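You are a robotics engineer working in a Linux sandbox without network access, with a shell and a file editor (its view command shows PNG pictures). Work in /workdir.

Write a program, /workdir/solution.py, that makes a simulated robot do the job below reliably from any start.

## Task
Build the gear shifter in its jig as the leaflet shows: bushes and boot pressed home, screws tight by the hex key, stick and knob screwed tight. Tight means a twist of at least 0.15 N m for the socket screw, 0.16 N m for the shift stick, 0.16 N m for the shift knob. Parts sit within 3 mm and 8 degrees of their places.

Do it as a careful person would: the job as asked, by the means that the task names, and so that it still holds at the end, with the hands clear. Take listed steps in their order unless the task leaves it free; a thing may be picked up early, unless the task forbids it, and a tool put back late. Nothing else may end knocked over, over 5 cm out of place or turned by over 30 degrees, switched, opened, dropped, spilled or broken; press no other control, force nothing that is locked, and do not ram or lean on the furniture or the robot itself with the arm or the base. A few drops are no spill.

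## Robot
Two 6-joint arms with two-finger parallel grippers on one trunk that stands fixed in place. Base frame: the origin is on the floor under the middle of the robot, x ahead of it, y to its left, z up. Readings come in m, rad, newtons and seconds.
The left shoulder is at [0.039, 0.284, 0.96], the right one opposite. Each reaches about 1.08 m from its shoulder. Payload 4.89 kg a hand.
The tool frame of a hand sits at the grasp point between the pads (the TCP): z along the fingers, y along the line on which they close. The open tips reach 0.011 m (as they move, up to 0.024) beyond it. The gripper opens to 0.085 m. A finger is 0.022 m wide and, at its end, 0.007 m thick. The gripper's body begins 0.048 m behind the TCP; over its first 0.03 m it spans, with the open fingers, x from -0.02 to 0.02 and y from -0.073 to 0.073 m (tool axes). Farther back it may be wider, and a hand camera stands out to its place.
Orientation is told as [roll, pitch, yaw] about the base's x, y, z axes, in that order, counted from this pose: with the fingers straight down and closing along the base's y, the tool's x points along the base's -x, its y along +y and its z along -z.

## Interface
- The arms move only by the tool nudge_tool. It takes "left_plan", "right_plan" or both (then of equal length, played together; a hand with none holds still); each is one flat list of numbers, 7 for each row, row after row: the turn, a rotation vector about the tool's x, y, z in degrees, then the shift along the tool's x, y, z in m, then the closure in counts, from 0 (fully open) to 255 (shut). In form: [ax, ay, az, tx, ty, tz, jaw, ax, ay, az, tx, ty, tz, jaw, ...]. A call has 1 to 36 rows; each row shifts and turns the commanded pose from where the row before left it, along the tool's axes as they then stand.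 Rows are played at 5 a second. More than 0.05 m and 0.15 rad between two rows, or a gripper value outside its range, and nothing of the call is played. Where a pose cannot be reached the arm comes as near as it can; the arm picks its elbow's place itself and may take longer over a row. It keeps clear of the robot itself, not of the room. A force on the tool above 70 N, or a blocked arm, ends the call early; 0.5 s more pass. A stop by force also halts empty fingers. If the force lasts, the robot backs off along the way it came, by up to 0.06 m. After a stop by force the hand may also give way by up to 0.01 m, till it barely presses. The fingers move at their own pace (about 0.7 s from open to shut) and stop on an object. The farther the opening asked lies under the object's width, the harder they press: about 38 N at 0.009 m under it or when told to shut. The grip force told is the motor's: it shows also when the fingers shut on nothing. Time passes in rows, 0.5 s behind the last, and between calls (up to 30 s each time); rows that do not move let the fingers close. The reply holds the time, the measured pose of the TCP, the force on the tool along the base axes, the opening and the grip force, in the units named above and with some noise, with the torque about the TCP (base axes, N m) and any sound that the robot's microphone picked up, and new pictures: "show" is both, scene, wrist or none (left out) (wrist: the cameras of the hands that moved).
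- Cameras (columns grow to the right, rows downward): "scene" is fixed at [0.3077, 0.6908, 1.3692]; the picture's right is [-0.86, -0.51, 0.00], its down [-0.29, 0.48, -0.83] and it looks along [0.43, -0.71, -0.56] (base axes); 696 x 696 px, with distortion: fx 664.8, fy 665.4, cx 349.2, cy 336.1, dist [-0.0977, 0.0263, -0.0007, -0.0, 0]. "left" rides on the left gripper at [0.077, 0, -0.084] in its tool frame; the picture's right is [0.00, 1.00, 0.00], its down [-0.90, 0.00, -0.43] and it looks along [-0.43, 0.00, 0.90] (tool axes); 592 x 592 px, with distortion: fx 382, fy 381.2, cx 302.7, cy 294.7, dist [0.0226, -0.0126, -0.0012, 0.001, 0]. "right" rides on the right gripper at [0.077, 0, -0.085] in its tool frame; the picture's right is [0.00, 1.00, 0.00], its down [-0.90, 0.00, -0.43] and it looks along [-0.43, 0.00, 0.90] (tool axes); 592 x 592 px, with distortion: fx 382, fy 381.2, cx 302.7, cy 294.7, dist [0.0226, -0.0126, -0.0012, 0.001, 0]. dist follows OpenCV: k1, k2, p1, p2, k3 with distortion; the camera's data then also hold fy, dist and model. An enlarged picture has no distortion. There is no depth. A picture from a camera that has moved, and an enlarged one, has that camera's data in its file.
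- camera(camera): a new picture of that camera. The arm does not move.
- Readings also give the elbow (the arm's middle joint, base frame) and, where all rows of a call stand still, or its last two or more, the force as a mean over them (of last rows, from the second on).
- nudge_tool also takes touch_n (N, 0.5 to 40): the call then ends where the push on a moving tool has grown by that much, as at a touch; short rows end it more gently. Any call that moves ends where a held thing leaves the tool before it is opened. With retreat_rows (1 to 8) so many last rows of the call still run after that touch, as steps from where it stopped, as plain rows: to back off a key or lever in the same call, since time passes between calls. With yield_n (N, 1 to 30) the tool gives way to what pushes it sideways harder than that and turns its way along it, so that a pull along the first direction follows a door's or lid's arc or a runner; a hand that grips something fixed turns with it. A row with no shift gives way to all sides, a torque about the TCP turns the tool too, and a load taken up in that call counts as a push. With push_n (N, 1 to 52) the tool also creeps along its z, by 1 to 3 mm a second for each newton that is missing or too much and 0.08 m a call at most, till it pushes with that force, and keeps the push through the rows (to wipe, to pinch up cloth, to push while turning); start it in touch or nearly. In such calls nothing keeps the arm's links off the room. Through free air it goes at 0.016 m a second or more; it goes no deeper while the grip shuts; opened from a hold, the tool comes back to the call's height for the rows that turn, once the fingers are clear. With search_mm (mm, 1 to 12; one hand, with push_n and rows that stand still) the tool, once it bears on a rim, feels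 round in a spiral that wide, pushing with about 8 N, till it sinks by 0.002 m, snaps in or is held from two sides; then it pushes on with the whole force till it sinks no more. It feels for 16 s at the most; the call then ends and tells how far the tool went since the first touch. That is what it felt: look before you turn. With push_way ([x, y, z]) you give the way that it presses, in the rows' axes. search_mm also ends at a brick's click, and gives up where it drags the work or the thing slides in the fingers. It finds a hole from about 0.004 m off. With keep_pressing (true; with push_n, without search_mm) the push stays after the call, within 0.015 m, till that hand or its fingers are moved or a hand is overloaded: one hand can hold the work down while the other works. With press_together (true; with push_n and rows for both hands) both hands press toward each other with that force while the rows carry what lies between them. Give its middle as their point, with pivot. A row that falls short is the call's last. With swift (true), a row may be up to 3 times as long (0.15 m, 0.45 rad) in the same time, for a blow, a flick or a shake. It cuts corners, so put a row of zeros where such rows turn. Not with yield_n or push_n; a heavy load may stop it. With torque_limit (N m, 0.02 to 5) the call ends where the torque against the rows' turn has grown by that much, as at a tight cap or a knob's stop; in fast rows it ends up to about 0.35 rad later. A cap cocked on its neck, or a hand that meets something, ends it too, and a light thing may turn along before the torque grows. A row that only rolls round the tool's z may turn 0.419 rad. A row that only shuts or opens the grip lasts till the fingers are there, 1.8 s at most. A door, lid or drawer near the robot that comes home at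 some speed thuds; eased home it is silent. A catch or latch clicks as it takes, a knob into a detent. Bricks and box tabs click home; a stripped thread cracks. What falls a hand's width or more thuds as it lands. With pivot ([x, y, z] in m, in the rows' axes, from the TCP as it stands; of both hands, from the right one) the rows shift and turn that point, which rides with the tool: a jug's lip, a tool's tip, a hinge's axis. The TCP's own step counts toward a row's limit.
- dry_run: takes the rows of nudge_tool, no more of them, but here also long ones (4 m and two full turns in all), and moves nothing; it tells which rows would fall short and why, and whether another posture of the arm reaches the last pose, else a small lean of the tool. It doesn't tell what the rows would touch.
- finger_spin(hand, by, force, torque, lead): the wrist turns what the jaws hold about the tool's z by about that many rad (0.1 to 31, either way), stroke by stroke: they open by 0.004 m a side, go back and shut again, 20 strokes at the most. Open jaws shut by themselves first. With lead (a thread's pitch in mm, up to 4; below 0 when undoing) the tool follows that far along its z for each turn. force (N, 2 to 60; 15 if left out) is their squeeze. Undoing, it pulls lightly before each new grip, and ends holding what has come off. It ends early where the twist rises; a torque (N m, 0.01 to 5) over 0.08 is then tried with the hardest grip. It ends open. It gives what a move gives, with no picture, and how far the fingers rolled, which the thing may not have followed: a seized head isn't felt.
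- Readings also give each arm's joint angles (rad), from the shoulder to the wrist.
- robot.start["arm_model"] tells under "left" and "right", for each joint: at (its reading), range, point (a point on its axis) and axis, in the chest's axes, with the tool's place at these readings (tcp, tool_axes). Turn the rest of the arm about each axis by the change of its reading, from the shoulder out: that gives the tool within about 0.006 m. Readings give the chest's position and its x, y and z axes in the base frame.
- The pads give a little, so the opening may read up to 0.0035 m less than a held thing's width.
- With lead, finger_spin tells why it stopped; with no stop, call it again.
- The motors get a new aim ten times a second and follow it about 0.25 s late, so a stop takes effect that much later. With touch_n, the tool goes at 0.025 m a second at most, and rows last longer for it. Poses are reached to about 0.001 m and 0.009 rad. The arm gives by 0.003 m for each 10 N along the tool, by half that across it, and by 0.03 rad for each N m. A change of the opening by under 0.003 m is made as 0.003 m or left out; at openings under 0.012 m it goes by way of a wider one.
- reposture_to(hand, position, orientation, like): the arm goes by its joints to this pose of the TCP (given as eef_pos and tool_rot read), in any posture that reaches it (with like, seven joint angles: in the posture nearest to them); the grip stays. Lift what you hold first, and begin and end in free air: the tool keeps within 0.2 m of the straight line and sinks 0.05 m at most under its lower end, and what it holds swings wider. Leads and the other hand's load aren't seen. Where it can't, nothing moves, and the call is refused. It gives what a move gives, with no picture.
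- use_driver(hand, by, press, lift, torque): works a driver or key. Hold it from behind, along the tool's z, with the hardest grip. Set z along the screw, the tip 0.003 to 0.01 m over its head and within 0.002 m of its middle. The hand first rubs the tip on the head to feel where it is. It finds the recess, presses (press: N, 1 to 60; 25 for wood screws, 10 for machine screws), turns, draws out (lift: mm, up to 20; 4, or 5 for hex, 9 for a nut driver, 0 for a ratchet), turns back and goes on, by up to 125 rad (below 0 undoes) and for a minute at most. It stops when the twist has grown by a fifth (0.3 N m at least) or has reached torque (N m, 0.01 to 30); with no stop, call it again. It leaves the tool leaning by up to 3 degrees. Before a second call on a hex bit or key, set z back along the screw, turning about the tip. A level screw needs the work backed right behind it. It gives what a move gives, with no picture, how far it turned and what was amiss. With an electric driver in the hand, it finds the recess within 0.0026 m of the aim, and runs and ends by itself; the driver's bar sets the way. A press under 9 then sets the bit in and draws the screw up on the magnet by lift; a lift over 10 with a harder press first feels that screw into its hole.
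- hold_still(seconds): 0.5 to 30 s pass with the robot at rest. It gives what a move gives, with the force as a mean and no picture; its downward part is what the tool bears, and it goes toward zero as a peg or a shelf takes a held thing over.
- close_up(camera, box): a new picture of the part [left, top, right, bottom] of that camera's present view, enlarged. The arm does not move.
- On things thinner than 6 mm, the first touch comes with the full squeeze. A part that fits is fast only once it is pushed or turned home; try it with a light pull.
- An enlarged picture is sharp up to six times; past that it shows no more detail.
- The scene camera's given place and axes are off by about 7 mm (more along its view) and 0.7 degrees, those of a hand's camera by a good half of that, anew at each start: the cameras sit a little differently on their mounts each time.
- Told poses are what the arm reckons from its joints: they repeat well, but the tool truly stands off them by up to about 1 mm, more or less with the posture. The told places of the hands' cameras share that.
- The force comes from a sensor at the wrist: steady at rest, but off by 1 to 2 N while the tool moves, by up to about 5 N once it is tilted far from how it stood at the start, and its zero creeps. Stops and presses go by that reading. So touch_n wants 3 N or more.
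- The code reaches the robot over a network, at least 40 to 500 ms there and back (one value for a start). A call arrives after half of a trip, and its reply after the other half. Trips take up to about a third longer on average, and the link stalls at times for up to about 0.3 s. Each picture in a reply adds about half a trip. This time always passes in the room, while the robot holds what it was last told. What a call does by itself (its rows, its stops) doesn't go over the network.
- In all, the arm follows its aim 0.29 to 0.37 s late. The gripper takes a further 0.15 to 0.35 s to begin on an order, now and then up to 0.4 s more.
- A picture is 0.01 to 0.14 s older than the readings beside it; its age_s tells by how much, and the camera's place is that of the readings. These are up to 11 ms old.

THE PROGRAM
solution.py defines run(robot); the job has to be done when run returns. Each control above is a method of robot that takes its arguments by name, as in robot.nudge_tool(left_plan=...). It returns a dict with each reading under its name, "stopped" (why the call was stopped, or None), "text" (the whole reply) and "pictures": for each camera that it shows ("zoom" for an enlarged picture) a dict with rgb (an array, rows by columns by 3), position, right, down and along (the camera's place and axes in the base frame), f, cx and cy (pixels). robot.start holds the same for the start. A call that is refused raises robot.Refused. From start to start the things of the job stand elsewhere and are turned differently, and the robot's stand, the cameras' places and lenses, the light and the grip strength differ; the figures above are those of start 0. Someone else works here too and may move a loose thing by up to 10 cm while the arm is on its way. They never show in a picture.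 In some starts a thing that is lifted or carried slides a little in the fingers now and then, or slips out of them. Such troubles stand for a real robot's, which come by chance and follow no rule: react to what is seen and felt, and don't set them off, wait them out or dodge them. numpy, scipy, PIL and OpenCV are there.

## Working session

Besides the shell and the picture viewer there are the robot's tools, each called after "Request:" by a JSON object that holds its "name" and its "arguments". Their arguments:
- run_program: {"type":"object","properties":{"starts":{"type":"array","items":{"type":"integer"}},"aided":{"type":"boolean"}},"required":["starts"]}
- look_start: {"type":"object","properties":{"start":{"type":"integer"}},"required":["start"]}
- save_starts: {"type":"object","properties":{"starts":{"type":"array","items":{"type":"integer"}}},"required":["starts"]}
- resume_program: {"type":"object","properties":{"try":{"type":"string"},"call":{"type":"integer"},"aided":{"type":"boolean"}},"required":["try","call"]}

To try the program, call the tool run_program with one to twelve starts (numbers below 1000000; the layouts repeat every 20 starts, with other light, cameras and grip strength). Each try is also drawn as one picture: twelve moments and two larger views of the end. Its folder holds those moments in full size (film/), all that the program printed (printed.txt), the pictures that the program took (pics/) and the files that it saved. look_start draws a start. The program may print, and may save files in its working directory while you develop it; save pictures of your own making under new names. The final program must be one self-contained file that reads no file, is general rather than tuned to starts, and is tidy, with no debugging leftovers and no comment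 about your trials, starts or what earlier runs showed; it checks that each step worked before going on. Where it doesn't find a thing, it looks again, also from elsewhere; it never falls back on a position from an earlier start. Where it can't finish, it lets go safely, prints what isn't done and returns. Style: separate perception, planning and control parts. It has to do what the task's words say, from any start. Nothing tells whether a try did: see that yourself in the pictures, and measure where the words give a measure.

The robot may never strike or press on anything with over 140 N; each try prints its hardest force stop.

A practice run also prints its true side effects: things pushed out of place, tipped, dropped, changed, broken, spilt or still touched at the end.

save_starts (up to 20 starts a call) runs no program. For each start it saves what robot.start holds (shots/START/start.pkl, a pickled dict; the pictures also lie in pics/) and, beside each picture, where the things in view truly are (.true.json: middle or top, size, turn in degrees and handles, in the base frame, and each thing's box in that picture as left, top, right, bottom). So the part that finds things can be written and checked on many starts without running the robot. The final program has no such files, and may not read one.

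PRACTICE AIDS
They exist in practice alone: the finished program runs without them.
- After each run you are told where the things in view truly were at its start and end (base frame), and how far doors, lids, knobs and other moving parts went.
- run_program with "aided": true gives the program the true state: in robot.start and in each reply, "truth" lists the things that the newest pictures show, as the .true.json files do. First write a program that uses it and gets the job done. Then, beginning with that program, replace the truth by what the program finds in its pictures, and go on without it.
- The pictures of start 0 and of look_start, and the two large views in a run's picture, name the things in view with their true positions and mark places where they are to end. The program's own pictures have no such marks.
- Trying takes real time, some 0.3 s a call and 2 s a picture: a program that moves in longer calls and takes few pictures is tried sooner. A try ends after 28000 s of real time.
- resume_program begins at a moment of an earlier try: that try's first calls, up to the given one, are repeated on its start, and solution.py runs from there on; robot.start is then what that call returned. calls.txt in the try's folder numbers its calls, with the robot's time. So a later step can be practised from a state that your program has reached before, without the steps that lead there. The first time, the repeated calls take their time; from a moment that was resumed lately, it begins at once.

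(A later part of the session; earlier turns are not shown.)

```bash
cd /workdir && cat src/10_geometry.py src/20_shapes.py
```

```text
"""Builds the gear shifter in its jig, step by step as the leaflet shows.

The file has five parts: geometry, the shapes of the things, perception, planning, control,
and at the end the job that ties them together. Lengths are in m, except in the tables of
shapes, which are in mm. A pose is a 4 x 4 matrix; a thing's origin is the middle of its foot.
"""
import functools
from typing import NamedTuple

import cv2
import numpy as np
from scipy.optimize import least_squares
from scipy.spatial import ConvexHull
from scipy.spatial.transform import Rotation

cv2.setNumThreads(1)

# ======================================================================================
# Geometry
# ======================================================================================

MM = 0.001
DEG = np.pi / 180
UP = np.array([0.0, 0.0, 1.0])
FINGERS_DOWN = np.diag([-1.0, 1.0, -1.0])


class Trouble(Exception):
    """A step that could not be done."""


def make_pose(place=(0, 0, 0), axes=None):
    pose = np.eye(4)
    pose[:3, 3] = place
    if axes is not None:
        pose[:3, :3] = axes
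    return pose


def turn(vector):
    return Rotation.from_rotvec(vector).as_matrix()


def turn_vector(axes):
    return Rotation.from_matrix(axes).as_rotvec()


def upright(place, yaw=0.0):
    c, s = np.cos(yaw), np.sin(yaw)
    return make_pose(place, [[c, -s, 0], [s, c, 0], [0, 0, 1]])


def inverse(pose):
    return make_pose(-pose[:3, :3].T @ pose[:3, 3], pose[:3, :3].T)


def apply(pose, points):
    return np.asarray(points) @ pose[:3, :3].T + pose[:3, 3]


def shifted(pose, shift):
    return make_pose(pose[:3, 3] + shift, pose[:3, :3])


def turned_about(pose, point, vector):
    axes = turn(vector)
    return make_pose(point + axes @ (pose[:3, 3] - point), axes @ pose[:3, :3])


def unit(vector):
    return vector / np.maximum(np.linalg.norm(vector, axis=-1, keepdims=True), 1e-12)


def wrap(angle, period=2 * np.pi):
    return (angle + period / 2) % period - period / 2


def yaw_of(pose):
    return np.arctan2(pose[1, 0], pose[0, 0])


def tilt_of(pose):
    return np.arccos(np.clip(pose[2, 2], -1, 1))


def tool_pose(place, angles):
    """The pose for a TCP place and the robot's roll, pitch and yaw."""
    return make_pose(place, Rotation.from_euler("xyz", angles).as_matrix() @ FINGERS_DOWN)


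def tool_angles(pose):
    return Rotation.from_matrix(pose[:3, :3] @ FINGERS_DOWN).as_euler("xyz")


# ======================================================================================
# The shapes of the things
# ======================================================================================


class Solid:
    """A convex piece of a thing: it hides what lies behind it and stands in the hand's way."""

    def __init__(self, corners):
        self.corners = np.asarray(corners, float) * MM
        self.planes = np.unique(ConvexHull(self.corners).equations.round(7), axis=0)
        self.middle = (self.corners.min(0) + self.corners.max(0)) / 2
        self.radius = np.linalg.norm(self.corners - self.middle, axis=1).max()

    def hides(self, points, eye, growth):
        sight = eye - points
        along = np.clip(((self.middle - points) * sight).sum(1) / (sight * sight).sum(1), 0, 1)
        near = np.linalg.norm(points + along[:, None] * sight - self.middle, axis=1) < self.radius + growth
        if near.any():
            gap = growth - points[near] @ self.planes[:, :3].T - self.planes[:, 3]
            rate = sight[near] @ self.planes[:, :3].T
            crossing = gap / np.where(np.abs(rate) < 1e-12, 1e-12, rate)
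            enters = np.where(rate <= -1e-12, crossing, 0).max(1)
            leaves = np.where(rate > -1e-12, crossing, 1).min(1)
            near[near] = enters < leaves
        return near


def ring_points(radius, z, count, x=0.0, y=0.0):
    angle = (np.arange(count) + 0.5) * 2 * np.pi / count
    return np.stack([x + radius * np.cos(angle), y + radius * np.sin(angle), np.full(count, float(z))], 1)


def box_corners(xs, ys, zs):
    return np.array([(x, y, z) for x in xs for y in ys for z in zs], float)


class Shape:
    """The edges that a camera sees of a thing, and the solids that it fills. Built in mm."""

    SPACING = 1.6

    def __init__(self, paint, period=0):
        """period: the turn in degrees after which it looks the same again; 0 for a round thing."""
        self.paint, self.period = paint, period * DEG
        self.solids, self.cones, self.pebbles = [], [], []
        self.edges = np.zeros((0, 7))

    def add_edges(self, points, tangents, sunk):
        """Each row: a point, its edge's direction, and how deep it lies in a hole."""
        rows = np.column_stack([points * MM, tangents, np.full(len(points), sunk * MM)])
        self.edges = np.vstack([self.edges, rows])
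        return self

    def circle(self, radius, z, x=0.0, y=0.0, sunk=0.0):
        count = int(np.clip(2 * np.pi * radius / self.SPACING, 14, 44))
        return self.add_edges(ring_points(radius, z, count, x, y), np.cross(UP, ring_points(1, 0, count)), sunk)

    def line(self, start, end, sunk=0.0):
        start, way = np.array(start, float), np.subtract(end, start)
        count = int(np.clip(np.linalg.norm(way) / self.SPACING, 6, 20))
        share = (np.arange(count)[:, None] + 0.5) / count
        return self.add_edges(start + share * way, np.tile(unit(way), (count, 1)), sunk)

    def rectangle(self, half_x, half_y, z, corner, x=0.0, y=0.0, sunk=0.0):
        for side in (-1, 1):
            self.line((x - half_x + corner, y + side * half_y, z), (x + half_x - corner, y + side * half_y, z), sunk)
            self.line((x + side * half_x, y - half_y + corner, z), (x + side * half_x, y + half_y - corner, z), sunk)
        return self

    def hexagon(self, flats, z, sunk=0.0):
        corners = ring_points(flats / np.sqrt(3), z, 6)
        for start, end in zip(corners, np.roll(corners, 1, axis=0)):
            self.line(start, end, sunk)
        return self

    def hex_bar(self, flats, length):
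        corners = ring_points(flats / np.sqrt(3), 0, 6)
        self.solids.append(Solid(np.vstack([corners, corners + length * UP])))
        for corner in corners:
            self.line(corner + UP, corner + 25 * UP).line(corner + 25 * UP, corner + length * UP)
        return self.hexagon(flats, 0)

    def hole(self, radius, z, x=0.0, y=0.0, chamfer=1.0):
        self.circle(radius + chamfer, z, x, y)
        return self.circle(radius, z - chamfer, x, y, sunk=chamfer) if chamfer else self

    def slab(self, half_x, half_y, low, high, corner, x=0.0, y=0.0, chamfer=0.0, foot=True):
        arcs = ring_points(corner, 0, 12)
        plan = arcs + np.sign(arcs) * [half_x - corner, half_y - corner, 0] + [x, y, 0]
        self.solids.append(Solid(np.vstack([plan + low * UP, plan + high * UP])))
        self.rectangle(half_x, half_y, high - chamfer, corner, x, y)
        if chamfer:
            self.rectangle(half_x - chamfer, half_y - chamfer, high, corner, x, y)
        return self.rectangle(half_x, half_y, low, corner, x, y) if foot else self

    def lathe(self, *profile, foot=True):
        """A round body from its outline of (radius, height), going up."""
        for radius, z in profile[0 if foot else 1:]:
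            self.circle(radius, z)
        for (r0, z0), (r1, z1) in zip(profile, profile[1:]):
            if z1 - z0 > 2:
                self.cones.append(np.array([r0, z0, r1, z1]) * MM)
            if z1 > z0:
                self.solids.append(Solid(np.vstack([ring_points(r0, z0, 16), ring_points(r1, z1, 16)])))
        return self

    def pebble(self, radius, z, core=(0, 0, 0)):
        """A ball, or with a core a box with rounded edges."""
        self.pebbles.append((radius * MM, z * MM * UP, np.array(core) * MM))
        skin = np.vstack([ring_points(np.cos(a), np.sin(a), 12) for a in np.linspace(-1.3, 1.3, 6)])
        self.solids.append(Solid(skin * radius + np.sign(skin) * core + z * UP))
        return self

    def six_holes(self, z, screw_radius):
        for x, y in PIN_PLACES:
            self.hole(4.2, z, x, y)
        for x, y in SCREW_PLACES:
            self.hole(screw_radius, z, x, y)
        return self

    def corners(self):
        return np.vstack([solid.corners for solid in self.solids])

    def middle(self):
        return (self.corners.min(0) + self.corners.max(0)) / 2

    def height(self):
        return self.corners[:, 2].max()

    def spread(self):
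        return np.linalg.norm((self.corners - self.middle)[:, :2], axis=1).max()

    def resting(self, axes):
        """The pose with these axes in which it touches a plane, with its middle over the origin."""
        foot = -axes @ self.middle
        foot[2] = -(self.corners @ axes.T)[:, 2].min()
        return make_pose(foot, axes)

    def toppled_poses(self):
        """The ways in which it can lie on a plane, other than upright."""
        poses = []
        for way in np.eye(3)[:2 if self.period else 1]:
            tries = [self.resting(turn(way * angle * DEG)) for angle in range(0, 184, 2)]
            level = np.array([apply(pose, self.middle)[2] for pose in tries])
            poses += [tries[i] for i in range(20, 91) if level[i] <= level[max(i - 8, 0):i + 9].min()]
        return poses

    def outline(self, eye):
        """The fixed edges and the silhouettes as they are from the eye, in the thing's axes."""
        rows = [self.edges]
        for r0, z0, r1, z1 in self.cones:
            cosine = (r0 + (eye[2] - z0) * (r1 - r0) / (z1 - z0)) / max(np.hypot(eye[0], eye[1]), 1e-9)
            share = np.linspace(0.1, 0.9, int(np.clip((z1 - z0) / (self.SPACING * MM), 3, 20)))[:, None]
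            for side in (-1, 1) if abs(cosine) < 1 else ():
                angle = np.arctan2(eye[1], eye[0]) + side * np.arccos(cosine)
                out = np.array([np.cos(angle), np.sin(angle), 0])
                way = out * (r1 - r0) + UP * (z1 - z0)
                rows.append(np.hstack([out * r0 + UP * z0 + share * way, 0 * share + unit(way), 0 * share]))
        for radius, middle, core in self.pebbles:
            sight = unit(eye - middle)
            across = unit(np.cross(sight, [1, 0.01, 0.02]))
            out = ring_points(1, 0, 40)[:, :2] @ [across, np.cross(sight, across)]
            centres = middle + np.sign(out) * core
            sights = eye - centres
            sine = radius / np.linalg.norm(sights, axis=1, keepdims=True)
            sights = unit(sights)
            out = unit(out - sights * (out * sights).sum(1, keepdims=True))
            rim = centres + radius * (out * np.sqrt(1 - sine ** 2) + sights * sine)
            rows.append(np.hstack([rim, np.cross(out, sights), 0 * sine]))
            share = np.linspace(0.05, 0.95, 20)[:, None]
            for start, way in zip(rim, np.roll(rim, -1, axis=0) - rim):
                if np.linalg.norm(way) > 20 * MM:
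                    rows.append(np.hstack([start + share * way, 0 * share + unit(way), 0 * share]))
        return np.vstack(rows)


PIN_PLACES = ((-32, 0), (32, 0))
SCREW_PLACES = ((-32, -17), (32, 17), (-32, 17), (32, -17))
BUSH_PLACES = ((-66, 0), (66, 0))
BENCH_HEIGHT = 0.74
JIG_HEIGHT = 41.5 * MM    # from the bench to the top of the base, which is the jig's origin
HOLDER_HEIGHT = 34 * MM   # the same for the wooden holder

# What stands in the holder, and where its foot is in the holder's axes.
HOLDER_STOCK = (
    ("pin", (-137.5, 4, -30)), ("pin", (-102.5, 4, -30)), ("bush", (-127.5, -48, -11)), ("bush", (-77.5, -48, -11)),
    ("screw", (-52.5, 0, -30)), ("screw", (-17.5, 0, -30)), ("screw", (17.5, 0, -30)), ("screw", (52.5, 0, -30)),
    ("ring", (12.5, -48, 8)), ("stick", (-72.5, 60, 0)), ("knob", (-12.5, 58, 0)), ("key", (45.5, 60, -30)),
)
HOLDER_BORES = {"pin": 4.3, "screw": 4.3, "key": 3.9}


def jig_shape():
    shape = Shape("steel blue", 180).slab(122, 66, -42, -34, 8, foot=False)
    shape.solids += [Solid(box_corners((-55, 55), (-50, 50), (-34, -26))),
                     Solid(box_corners((-96, 96), (-22, 22), (-34, -26)))]
    shape.slab(85, 40, -34, -22, 14, chamfer=1, foot=False).slab(42, 28, -22, 0, 7, chamfer=0.8, foot=False)
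    shape.six_holes(0, 4.1).hole(18.2, 0).rectangle(6.35, 3.85, -5, 0.5, sunk=5)
    for x, y in BUSH_PLACES:
        shape.hole(9.1, -22, x, y)
    for x, y, z in box_corners((-110, 110), (-54, 54), (-28.5,)):
        shape.circle(2, z, x, y)
    return shape


def lever_shape():
    return tang_shape().pebble(13, 30).lathe((7, 41), (7, 88.2), (6.3, 89), (4.8, 89), (4.8, 99.2), (3, 101), foot=False)


def tang_shape():
    shape = Shape("metal", 180).slab(6, 3.5, 0, 19, 0.3)
    for x, y, _ in box_corners((-6, 6), (-3.5, 3.5), (0,)):
        shape.line((x, y, 1), (x, y, 18))
    return shape


def holder_shape():
    shape = Shape("wood", 360).slab(120, 82, -34, 0, 8, x=-42.5, y=6).rectangle(6.5, 4, 0, 0.5, x=-130.5, y=60)
    for kind, (x, y, _) in HOLDER_STOCK:
        if kind in HOLDER_BORES:
            shape.circle(HOLDER_BORES[kind], 0, x, y)
    return shape


def leaflet_shape():
    """A sheet that slants back from its foot, which is its y axis."""
    shape = Shape("white", 360)
    shape.solids.append(Solid([(x, y, z) for y in (-212, 212) for x, z in ((-4, 0), (146, 262), (170, 0))]))
    return shape


SHAPES = {
    "jig": jig_shape(),
    "holder": holder_shape(),
    "pin": Shape("metal").lathe((3, 0), (4, 1.3), (4, 44.7), (3, 46)),
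    "bush": Shape("yellow").lathe((8, 0), (9, 1.5), (9, 11), (13, 11), (13, 20.2), (12.2, 21)).hole(4, 21, chamfer=0),
    "cup": Shape("white").lathe((18, 0), (18, 15)).hole(13.85, 15, chamfer=0),
    "lever": lever_shape(),
    "tang": tang_shape(),
    "cap": Shape("blue").lathe((18, 0), (18, 14.2), (17.2, 15)).hole(7.5, 15, chamfer=0),
    "ring": Shape("brass").lathe((17, 0), (17, 5.3), (16.3, 6)).hole(7.5, 6, chamfer=0.7),
    "collar": Shape("red", 180).slab(42, 28, 0, 31, 7, chamfer=0.8).six_holes(31, 4.4).hole(18.5, 31),
    "plate": Shape("metal", 180).slab(42, 28, 0, 8, 7, chamfer=0.8).six_holes(8, 4.4)
                                .lathe((15, 8), (15, 12.8), (13.8, 14)).hole(10, 14, chamfer=0),
    "screw": Shape("black").lathe((3, 0), (3.9, 1), (3.9, 45), (6.5, 45), (6.5, 52.4), (5.9, 53)),
    "boot": Shape("black").lathe((21, 0), (21, 9), (17, 12.5), (18.5, 15), (12.5, 17.5), (14.5, 21), (10.5, 25))
                          .hole(7.6, 25, chamfer=0),
    "stick": Shape("black").lathe((13, 0), (13, 20), (9, 28), (9, 72), (4.8, 72), (4.8, 83), (4, 84)),
    "knob": Shape("white").pebble(24, 22),
    "key": Shape("orange", 180).hex_bar(6, 121).pebble(7, 132, core=(35, 2, 4)),
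    "leaflet": leaflet_shape(),
    "wall": Shape("white").slab(100, 700, 0, 220, 1, x=100),
    "clutter": Shape("white").slab(350, 650, 0, 103, 1),
}

LOOSE_KINDS = ("collar", "cap", "cup", "boot", "plate", "lever")


class Thing:
    """A thing at a pose. What stands in it or on it (its riders) moves with it."""

    def __init__(self, kind, pose):
        self.kind, self.shape = kind, SHAPES[kind]
        self.local, self.carrier, self.riders = pose, None, []

    @property
    def pose(self):
        return self.local if self.carrier is None else self.carrier.pose @ self.local

    @pose.setter
    def pose(self, pose):
        self.local = pose if self.carrier is None else inverse(self.carrier.pose) @ pose

    @property
    def middle(self):
        return apply(self.pose, self.shape.middle)

    def ride_on(self, carrier):
        pose = self.pose
        if self.carrier is not None:
            self.carrier.riders.remove(self)
        self.carrier = carrier
        if carrier is not None:
            carrier.riders.append(self)
        self.pose = pose

    def family(self):
        return [self] + self.riders


def stocked_holder(pose):
    holder = Thing("holder", pose)
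    for kind, place in HOLDER_STOCK:
        Thing(kind, pose @ upright(np.array(place) * MM)).ride_on(holder)
    return holder


# The gripper, in its tool frame.
CAMERA_MOUNT = make_pose((0.077, 0, -0.0843), turn([0, -25.45 * DEG, 0]) @ turn([0, 0, 90 * DEG]))
FULL_OPENING = 85.1 * MM
PAD_HALF_WIDTH = 11 * MM


def fingertip(opening):
    """How far the fingertips reach beyond the TCP; they swing forward as they close."""
    return np.sqrt(57.5 ** 2 - (opening / MM / 2 - 5.6) ** 2) * MM - 33 * MM


@functools.lru_cache(maxsize=64)
def gripper_blocks(opening_mm):
    """The gripper as blocks of eight corners each, in mm; the first four are the fingers."""
    inner, tip = opening_mm / 2, fingertip(opening_mm * MM) / MM

    def prism(half_x, *plan):
        return np.array([(x, y, z) for x in (-half_x, half_x) for y, z in plan], float)

    elbow = -72 - opening_mm / 4
    fingers = [prism(11, (inner, tip - 38), (inner, tip), (inner + 7.5, tip - 38), (inner + 7.5, tip)),
               prism(11, (inner + 7, tip - 40), (inner + 7, tip - 7), (inner + 14.5, tip - 40), (inner + 14.5, tip - 7))]
    links = [prism(14, (inner + 2, tip - 56), (inner + 2, tip - 38), (inner + 33, tip - 62), (inner + 33, tip - 47)),
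             prism(13, (52, elbow - 6), (inner + 18, tip - 52), (72, elbow - 4), (inner + 33, tip - 50)),
             prism(20, (7, -86), (inner + 2, tip - 44), (20, -90), (inner + 18, tip - 50))]
    body = [prism(17, (-42, -90), (-20, -49), (42, -90), (20, -49)),
            box_corners((-36, 36), (-36, 36), (-200, -96)), box_corners((-58, 58), (-58, 58), (-290, -195)),
            box_corners((-56, -30), (-18, 18), (-128, -82)), box_corners((62, 100), (-16, 16), (-122, -82))]
    return [block * (1, side, 1) for block in fingers + links for side in (-1, 1)] + body


@functools.lru_cache(maxsize=64)
def gripper_solids(opening_mm):
    """The parts of the gripper that its own camera may have in view."""
    return [Solid(block) for block in gripper_blocks(opening_mm)[:11]]


@functools.lru_cache(maxsize=64)
def gripper_skin(opening_mm):
    """Points all over the gripper, the closer together the nearer they are to the tips."""
    points = []
    for number, block in enumerate(gripper_blocks(opening_mm)):
        spacing = 5 if number < 4 else 10 if block[:, 2].max() > -90 else 30
        grid = block.reshape(2, 2, 2, 3)
        skin = np.ones((1, 1, 1), bool)
        for axis in range(3):
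            count = int(np.linalg.norm(np.diff(grid, axis=axis), axis=-1).max() / spacing) + 2
            share = np.linspace(0, 1, count).reshape([-1 if a == axis else 1 for a in range(4)])
            grid = np.take(grid, [0], axis) * (1 - share) + np.take(grid, [1], axis) * share
            skin = skin & (share[..., 0] > 0) & (share[..., 0] < 1)
        points.append(grid[~skin])
    return np.vstack(points) * MM
```

```bash
cd /workdir && cat src/30_perception.py
```

```text
# ======================================================================================
# Perception
# ======================================================================================


SHAPE_ERROR = 0.12 * MM
WORK_AREA = ((0.55, -0.62), (1.2, 0.62))

# A paint against the bench's grey: log(red / green), log(blue / green), log(green); then how far each may be off.
PAINTS = {
    "white": ((0, 0, 0.42), (0.15, 0.15, 0.2)), "black": ((0, 0, -1.5), (0.25, 0.25, 0.45)),
    "metal": ((0, 0, 0), (0.15, 0.15, 0.7)), "red": ((1.1, -0.08, -1), (0.35, 0.3, 0.6)),
    "blue": ((-0.65, 0.75, -0.5), (0.35, 0.2, 0.5)), "steel blue": ((-0.5, 0.33, -0.55), (0.22, 0.16, 0.5)),
    "yellow": ((0.07, -1.6, 0.3), (0.15, 0.5, 0.4)), "brass": ((0.14, -0.8, -0.05), (0.13, 0.25, 0.5)),
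    "wood": ((0.43, -0.68, -0.25), (0.14, 0.25, 0.5)), "orange": ((0.72, -1.3, -0.1), (0.2, 0.5, 0.5)),
}


class View:
    """A picture without distortion, and the pose of its camera."""

    def __init__(self, picture, correction=np.eye(4), hand=None, opening=FULL_OPENING):
        left, _, right = np.linalg.svd(np.column_stack([picture[key] for key in ("right", "down", "along")]))
        self.told = make_pose(picture["position"], left @ right)
        self.correction, self.hand, self.opening = correction, hand, opening
        self.f, self.centre = float(picture["f"]), np.array([picture["cx"], picture["cy"]], float)
        self.rgb = np.ascontiguousarray(picture["rgb"], np.uint8)
        if picture.get("dist") is not None:
            lens = np.array([[self.f, 0, self.centre[0]], [0, self.f, self.centre[1]], [0, 0, 1]])
            real = lens.copy()
            real[1, 1] = picture.get("fy", self.f)
            maps = cv2.initUndistortRectifyMap(real, np.array(picture["dist"], float), None, lens,
                                               self.rgb.shape[1::-1], cv2.CV_32FC1)
            self.rgb = cv2.remap(self.rgb, *maps, cv2.INTER_CUBIC, borderMode=cv2.BORDER_REPLICATE)
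        self.size = np.array(self.rgb.shape[1::-1])
        self.fields = {}

    @property
    def camera(self):
        return self.told @ self.correction

    @property
    def tool(self):
        return self.told @ inverse(CAMERA_MOUNT)

    def project(self, points, camera=None):
        local = apply(inverse(self.camera if camera is None else camera), points)
        return self.centre + self.f * local[..., :2] / np.maximum(local[..., 2:], 1e-3)

    def rays(self, pixels):
        flat = (np.asarray(pixels, float) - self.centre) / self.f
        return np.concatenate([flat, np.ones_like(flat[..., :1])], -1) @ self.camera[:3, :3].T

    def on_plane(self, pixels, z):
        rays, eye = self.rays(pixels), self.camera[:3, 3]
        return eye + rays * (z - eye[2]) / np.minimum(rays[..., 2:], -1e-3)

    def pixel_size(self, point):
        return apply(inverse(self.camera), point)[..., 2] / self.f

    def shows(self, pixels, border=3):
        return ((pixels >= border) & (pixels < self.size - border)).all(-1)

    def tones(self):
        """The picture with its dark parts opened up, scaled so that its grain is about 1."""
        tones = cv2.GaussianBlur(np.sqrt(self.rgb.astype(np.float32) + 8), (0, 0), 0.8)
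        grain = np.median(np.linalg.norm(tones[::3, 1::3] - tones[::3, :-1:3], axis=2))
        return tones / np.float32(np.clip(grain, 0.03, 0.2))

    def edge_field(self, shrink):
        """Where there are edges and which way they run, as complex numbers of doubled angle."""
        if shrink not in self.fields:
            tones = cv2.resize(self.tones, None, fx=1 / shrink, fy=1 / shrink, interpolation=cv2.INTER_AREA)
            slope = (cv2.Sobel(tones, -1, 1, 0) + 1j * cv2.Sobel(tones, -1, 0, 1)) / 8
            field = (slope * slope).sum(2)
            field /= np.abs(field) + 9 * shrink
            self.fields[shrink] = (cv2.GaussianBlur(field.real, (0, 0), 0.7)
                                   + 1j * cv2.GaussianBlur(field.imag, (0, 0), 0.7)).astype(np.complex64)
        return self.fields[shrink]

    def cover(self, pose, solids, mask=None):
        """A mask of the pixels that these solids cover."""
        mask = np.zeros(self.rgb.shape[:2], np.uint8) if mask is None else mask
        for solid in solids:
            pixels = np.clip(self.project(apply(pose, solid.corners)), -4000, 4000)
            cv2.fillConvexPoly(mask, cv2.convexHull(pixels.round().astype(np.int32)), 1)
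        return mask

    def fingers(self):
        return gripper_solids(round(self.opening / MM)) if self.hand else []

    def on_bench(self):
        """A mask of the pixels that show the work area and not the fingers."""
        spots = self.on_plane(np.stack(np.meshgrid(*map(np.arange, self.size)), -1), BENCH_HEIGHT)[..., :2]
        fingers = widened(self.cover(self.tool, self.fingers()), 9)
        return ((spots > WORK_AREA[0]) & (spots < WORK_AREA[1])).all(2) & (fingers == 0)

    def hues(self):
        """The picture in the terms of PAINTS. The bench is the commonest of its nearly grey tones."""
        tones = np.log(cv2.GaussianBlur(self.rgb.astype(np.float32), (0, 0), 0.7) + 4)
        hues = np.dstack([tones[..., 0] - tones[..., 1], tones[..., 2] - tones[..., 1], tones[..., 1]])
        greys = hues[self.on_bench & (np.abs(hues[..., :2]) < (0.3, 0.45)).all(2) & (self.rgb[..., 1] > 70)]
        return hues - np.median(greys if len(greys) else hues.reshape(-1, 3), axis=0)

    def painted(self, paint):
        """For each pixel, how much it looks like this paint, from 0 to 1."""
        hue, leeway = np.float32(PAINTS[paint])
        return np.exp(-0.25 * (((self.hues - hue) / leeway) ** 4).sum(2))


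def widened(mask, pixels):
    return cv2.dilate(mask, cv2.getStructuringElement(cv2.MORPH_ELLIPSE, (2 * pixels + 1,) * 2))


def visible_edges(view, things, others=()):
    """The points and directions of the edges of these things that the view should show."""
    eye, points, tangents, probes = view.camera[:3, 3], [], [], []
    for thing in things:
        rows = thing.shape.outline(apply(inverse(thing.pose), eye))
        points.append(apply(thing.pose, rows[:, :3]))
        tangents.append(rows[:, 3:6] @ thing.pose[:3, :3].T)
        probes.append(points[-1] + rows[:, 6:] * thing.pose[:3, 2])
    points, tangents, probes = np.vstack(points), np.vstack(tangents), np.vstack(probes)
    seen = np.flatnonzero(view.shows(view.project(points)))
    screens = [(thing.pose, thing.shape.solids, -0.3 * MM) for thing in things]
    screens += [(thing.pose, thing.shape.solids, -0.3 * MM) for thing in others if thing not in things]
    for pose, solids, growth in screens + [(view.tool, view.fingers(), 1.0 * MM)]:
        local, local_eye = apply(inverse(pose), probes[seen]), apply(inverse(pose), eye)
        hidden = np.zeros(len(seen), bool)
        for solid in solids:
            hidden |= solid.hides(local, local_eye, growth)
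        seen = seen[~hidden]
    return points[seen], tangents[seen]


def edge_normals(view, points, tangents):
    pixels = view.project(points)
    return pixels, unit(view.project(points + 0.1 * MM * tangents) - pixels)[:, ::-1] * (-1, 1)


def match_outline(view, thing, reach, others=(), grain=0.0):
    """Slides a thing's outline over the picture. Returns the best score and its shift in pixels."""
    points, tangents = visible_edges(view, thing.family(), others)
    if len(points) < 20:
        return 0.0, np.zeros(2)
    every = len(points) // 300 + 1
    pixels, normals = edge_normals(view, points[::every], tangents[::every])
    size = view.pixel_size(thing.middle)
    shrink = int(np.clip(max(grain, reach / 30) / size, 1, 6))
    field, span = view.edge_field(shrink), int(np.clip(reach / size / shrink, 1, 60))
    field = np.pad(field, span + 1)
    total = np.zeros((2 * span + 1, 2 * span + 1), np.complex64)
    weights = ((normals[:, 0] - 1j * normals[:, 1]) ** 2).astype(np.complex64)
    for (u, v), weight in zip(((pixels + 0.5) / shrink + 0.5).round().astype(int), weights):
        total += weight * field[v:v + 2 * span + 1, u:u + 2 * span + 1]
    v, u = np.unravel_index(total.real.argmax(), total.shape)
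    return total.real[v, u] / (len(pixels) + 15), (np.array([u, v]) - span) * shrink


def search(view, thing, poses, reach, others=(), grain=0.0, level=True):
    """Tries a thing near each of the poses and leaves it at the best. Returns the score.

    With level it slides on its own height, else across the line of sight.
    """
    best_score, best_pose = -1.0, thing.pose
    for pose in poses:
        thing.pose = pose
        score, shift = match_outline(view, thing, reach, others, grain)
        if score > best_score:
            middle = thing.middle
            if level:
                way = view.on_plane(view.project(middle) + shift, middle[2]) - middle
            else:
                way = view.camera[:3, :2] @ shift * view.pixel_size(middle)
            best_score, best_pose = score, shifted(pose, way)
    thing.pose = best_pose
    return best_score


def edges_beside(view, pixels, normals, spread):
    """The picture's edges across each model point: their offsets in pixels, and their strengths from 0 to 1."""
    steps = np.linspace(-3.5 * spread, 3.5 * spread, int(14 * max(spread, 2)) + 1)

    def tones(offset):
        where = (pixels[:, None] + normals[:, None] * (steps[:, None] + offset)).astype(np.float32)
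        return cv2.remap(view.tones, where[..., 0], where[..., 1], cv2.INTER_CUBIC, borderMode=cv2.BORDER_REPLICATE)

    slope = np.linalg.norm(tones(0.5) - tones(-0.5), axis=2)
    before, here, after = slope[:, :-2], slope[:, 1:-1], slope[:, 2:]
    strengths = np.where((here >= before) & (here > after), np.tanh(here / 5) ** 2, 0)
    offsets = steps[1:-1] + (steps[1] - steps[0]) * (after - before) / np.maximum(4 * here - 2 * (after + before), 1e-6)
    best = np.argsort(-strengths, axis=1)[:, :8]
    return np.take_along_axis(offsets, best, 1), np.take_along_axis(strengths, best, 1)


def refine(views, thing, slack, others=(), axes=np.eye(3), spreads=(4, 2.5, 1.5, 1), expected=None):
    """Draws a thing onto the edges in the views. Returns the share of its edges that were found.

    slack tells how far it may be from the expected pose: three shifts in mm and three turns in
    degrees, along the given axes. spreads tell how far, in pixels, each round looks for edges.
    """
    origin = thing.pose if expected is None else expected
    pivot = apply(origin, thing.shape.middle)
    scale = np.repeat([MM, DEG], 3) * slack

    def placed(x):
        return shifted(turned_about(origin, pivot, axes @ (x * scale)[3:]), axes @ (x * scale)[:3])

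    x = np.append(axes.T @ (thing.middle - pivot), axes.T @ turn_vector(thing.pose[:3, :3] @ origin[:3, :3].T)) / scale
    support = 0.0
    for spread in spreads:
        findings, nudges = [], [placed(x + 0.01 * step) @ inverse(thing.pose) for step in np.eye(6)]
        for view in views:
            points, tangents = visible_edges(view, thing.family(), others)
            if len(points) >= 8:
                pixels, normals = edge_normals(view, points, tangents)
                slopes = [((view.project(apply(nudge, points)) - pixels) * normals).sum(1) / 0.01 for nudge in nudges]
                doubt = np.maximum(SHAPE_ERROR / view.pixel_size(points), 0.7) ** 2 * max(1.0, len(points) / 80)
                findings.append((*edges_beside(view, pixels, normals, spread), np.transpose(slopes), doubt))
        if not findings:
            return 0.0
        offsets, strengths, slopes, doubt = map(np.concatenate, zip(*findings))
        change = np.zeros(6)
        for _ in range(12):
            pulls = strengths * np.exp(-0.5 * ((offsets - (slopes @ change)[:, None]) / spread) ** 2)
            shares = pulls / (pulls.sum(1, keepdims=True) + 0.25) / doubt[:, None]
            change = np.linalg.solve(slopes.T @ (slopes * shares.sum(1, keepdims=True)) + np.eye(6),
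                                     slopes.T @ (shares * offsets).sum(1) - x)
        x += change
        thing.pose, support = placed(x), pulls.max(1).sum() / (len(pulls) + 10)
    return support


def spun(thing, pose, angles, axis=UP):
    """The pose turned about the thing's middle by each of the angles."""
    return [turned_about(pose, apply(pose, thing.shape.middle), axis * angle) for angle in angles]


def home_in(view, thing, reach, yaw_reach, others=()):
    """Searches a thing that rests somewhere near its pose, from coarse to fine. Returns the score."""
    finest = max(view.pixel_size(thing.middle), 0.3 * MM)
    grain, score = max(finest, reach / 20, thing.shape.spread * yaw_reach / 16), 0.0
    radius = np.linalg.norm(apply(thing.pose, thing.shape.corners)[:, :2] - thing.middle[:2], axis=1).max()
    turns = thing.shape.period or tilt_of(thing.pose) > 20 * DEG and tilt_of(thing.pose) < 160 * DEG
    while True:
        step = 2 * grain / radius
        count = int(np.ceil(yaw_reach / step)) if turns else 0
        score = search(view, thing, spun(thing, thing.pose, np.arange(-count, count + 1) * step), reach, others, grain)
        if grain <= finest:
            return score
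        grain, reach, yaw_reach = max(grain / 2.5, finest), 3 * grain, min(step * 0.75, yaw_reach)


def calibrated(views, jig, others):
    """The correction of a camera's pose under which all its views of the jig agree. Leaves the jig there."""
    level = upright((*jig.pose[:2, 3], BENCH_HEIGHT + JIG_HEIGHT), yaw_of(jig.pose))
    seen = []
    for view in views:
        jig.pose = level
        home_in(view, jig, 20 * MM, 4 * DEG, others)
        support = refine([view], jig, (5, 5, 5, 1, 1, 1), others, spreads=(10, 6, 4, 2.5, 1.5, 1))
        if support > 0.3:
            seen.append((view, inverse(view.camera) @ jig.pose))
    if len(seen) < 3:
        raise Trouble("the jig can't be made out")
    marks = box_corners((-40, 40), (-30, 30), (-20, 0)) * MM

    def poses(x):
        return make_pose(x[:3] * MM, turn(x[3:6] * DEG)), level @ make_pose(x[6:9] * MM, turn(x[9:] * DEG))

    def misses(x):
        correction, pose = poses(x)
        gaps = [apply(view.told @ correction @ local, marks) - apply(pose, marks) for view, local in seen]
        return np.append(np.ravel(gaps) / (0.5 * MM), x / (3, 3, 5, 0.6, 0.6, 0.6, 50, 50, 0.8, 0.1, 0.1, 10))

    correction, jig.pose = poses(least_squares(misses, np.zeros(12), loss="soft_l1").x)
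    return correction


def fit_in_hand(view, thing, tool, others):
    """Finds how a thing sits in the fingers, where it may have slid or swung. Returns the share of its edges found."""
    expected, axes = thing.pose, tool[:3, :3]
    twist = 3 if thing.kind == "lever" else 0.5
    support = refine([view], thing, (0.4, 0.25, 0.4, 0.5, 1.0, twist), others, axes, spreads=(3, 2, 1.5, 1))
    return support


def new_thing(kind, pose):
    return stocked_holder(pose) if kind == "holder" else Thing(kind, pose)


def seeds(view, kind, known):
    """Pixels where the paint of this kind gathers and no known thing explains it, with their strengths."""
    shape = SHAPES[kind]
    free = np.zeros(view.rgb.shape[:2], np.uint8)
    for thing in known:
        view.cover(thing.pose, thing.shape.solids, free)
    free = view.on_bench & (widened(free, 3) == 0)
    signal = view.painted(shape.paint) * free
    if shape.paint == "metal":
        signal *= np.abs(view.edge_field(1))
    width = np.sort(np.ptp(shape.corners, axis=0))[1] / view.pixel_size(view.on_plane(view.centre, BENCH_HEIGHT))
    shrink = max(1, int(width / 12))
    signal = cv2.resize(signal, None, fx=1 / shrink, fy=1 / shrink, interpolation=cv2.INTER_AREA)
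    sigma = max(width / shrink / 2.5, 3)
    signal = cv2.GaussianBlur(signal, (0, 0), sigma) - cv2.GaussianBlur(signal, (0, 0), 2.5 * sigma)
    rows, columns = np.nonzero((signal > 0.03) & (signal == widened(signal, int(2 * sigma))))
    return [(signal[v, u], (np.array([u, v]) + 0.5) * shrink) for v, u in zip(rows, columns)]


def paint_share(view, thing):
    """How much of what the view shows of a thing has the thing's paint."""
    mask = (view.cover(thing.pose, thing.shape.solids) > 0) & view.on_bench
    return view.painted(thing.shape.paint)[mask].mean() if mask.any() else 0.0


def detect(views, kind, known, rests=(np.eye(4),), tries=4):
    """The likeliest places of a thing of this kind that rests in one of these ways, as (score, thing)."""
    shape, found = SHAPES[kind], []
    floor = BENCH_HEIGHT - shape.corners[:, 2].min()
    spots = [(strength, view, pixel) for view in views for strength, pixel in seeds(view, kind, known)]
    for _, view, pixel in sorted(spots, key=lambda spot: -spot[0])[:tries]:
        for rest in rests:
            lying = 20 * DEG < tilt_of(rest) < 160 * DEG
            rest = shifted(rest, floor * UP)
            middle = apply(rest, shape.middle)
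            thing = new_thing(kind, shifted(rest, view.on_plane(pixel, middle[2]) - middle))
            size = np.ptp(shape.corners, axis=0).max()
            score = home_in(view, thing, 0.35 * size + 5 * MM, np.pi if lying else shape.period / 2)
            found.append((score * min(1.0, paint_share(view, thing) / 0.3), thing))
        if max(score for score, _ in found) > 0.68:
            break
    return sorted(found, key=lambda find: -find[0])


def detect_leaflet(views):
    """The leaflet, from the near border of the largest stretch of white paper; None if there is none."""
    borders = []
    for view in views:
        paper = ((view.hues[..., 2] > 0.14) & (np.abs(view.hues[..., :2]) < 0.2).all(2) & view.on_bench).astype(np.uint8)
        paper = cv2.morphologyEx(paper, cv2.MORPH_CLOSE, np.ones((5, 5), np.uint8))
        sharp = np.abs(view.edge_field(2)) > 0.4
        for contour in cv2.findContours(paper, cv2.RETR_EXTERNAL, cv2.CHAIN_APPROX_NONE)[0]:
            pixels = contour[:, 0]
            spots = view.on_plane(pixels, BENCH_HEIGHT)
            if cv2.contourArea(contour) > 2500 and spots[:, 0].max() > WORK_AREA[1][0] - 0.02:
                nearer = view.project(spots - (8 * MM, 0, 0)).round().astype(int).clip(0, view.size - 1)
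                faces_us = view.on_bench[nearer[:, 1], nearer[:, 0]] & (paper[nearer[:, 1], nearer[:, 0]] == 0)
                halves = np.minimum(pixels // 2, view.size // 2 - 1)
                borders.append(spots[faces_us & sharp[halves[:, 1], halves[:, 0]]])
    if not borders:
        return None
    spots, best = np.vstack(borders), (0, None, None)
    for yaw in np.arange(-40, 40, 0.5) * DEG:
        local = apply(inverse(upright((0, 0, 0), yaw)), spots)
        counts, bounds = np.histogram(local[:, 0], np.arange(0.3, 1.4, 4 * MM))
        counts = np.convolve(counts, (1, 1, 1), "same")
        if counts.max() > best[0]:
            best = counts.max(), yaw, local[np.abs(local[:, 0] - bounds[counts.argmax()] - 2 * MM) < 7 * MM]
    if best[0] < 100:
        return None
    _, yaw, foot = best
    middle = np.median(foot[:, 0]), np.percentile(foot[:, 1], (0.5, 99.5)).mean(), BENCH_HEIGHT
    return Thing("leaflet", upright(apply(upright((0, 0, 0), yaw), middle), yaw))
```

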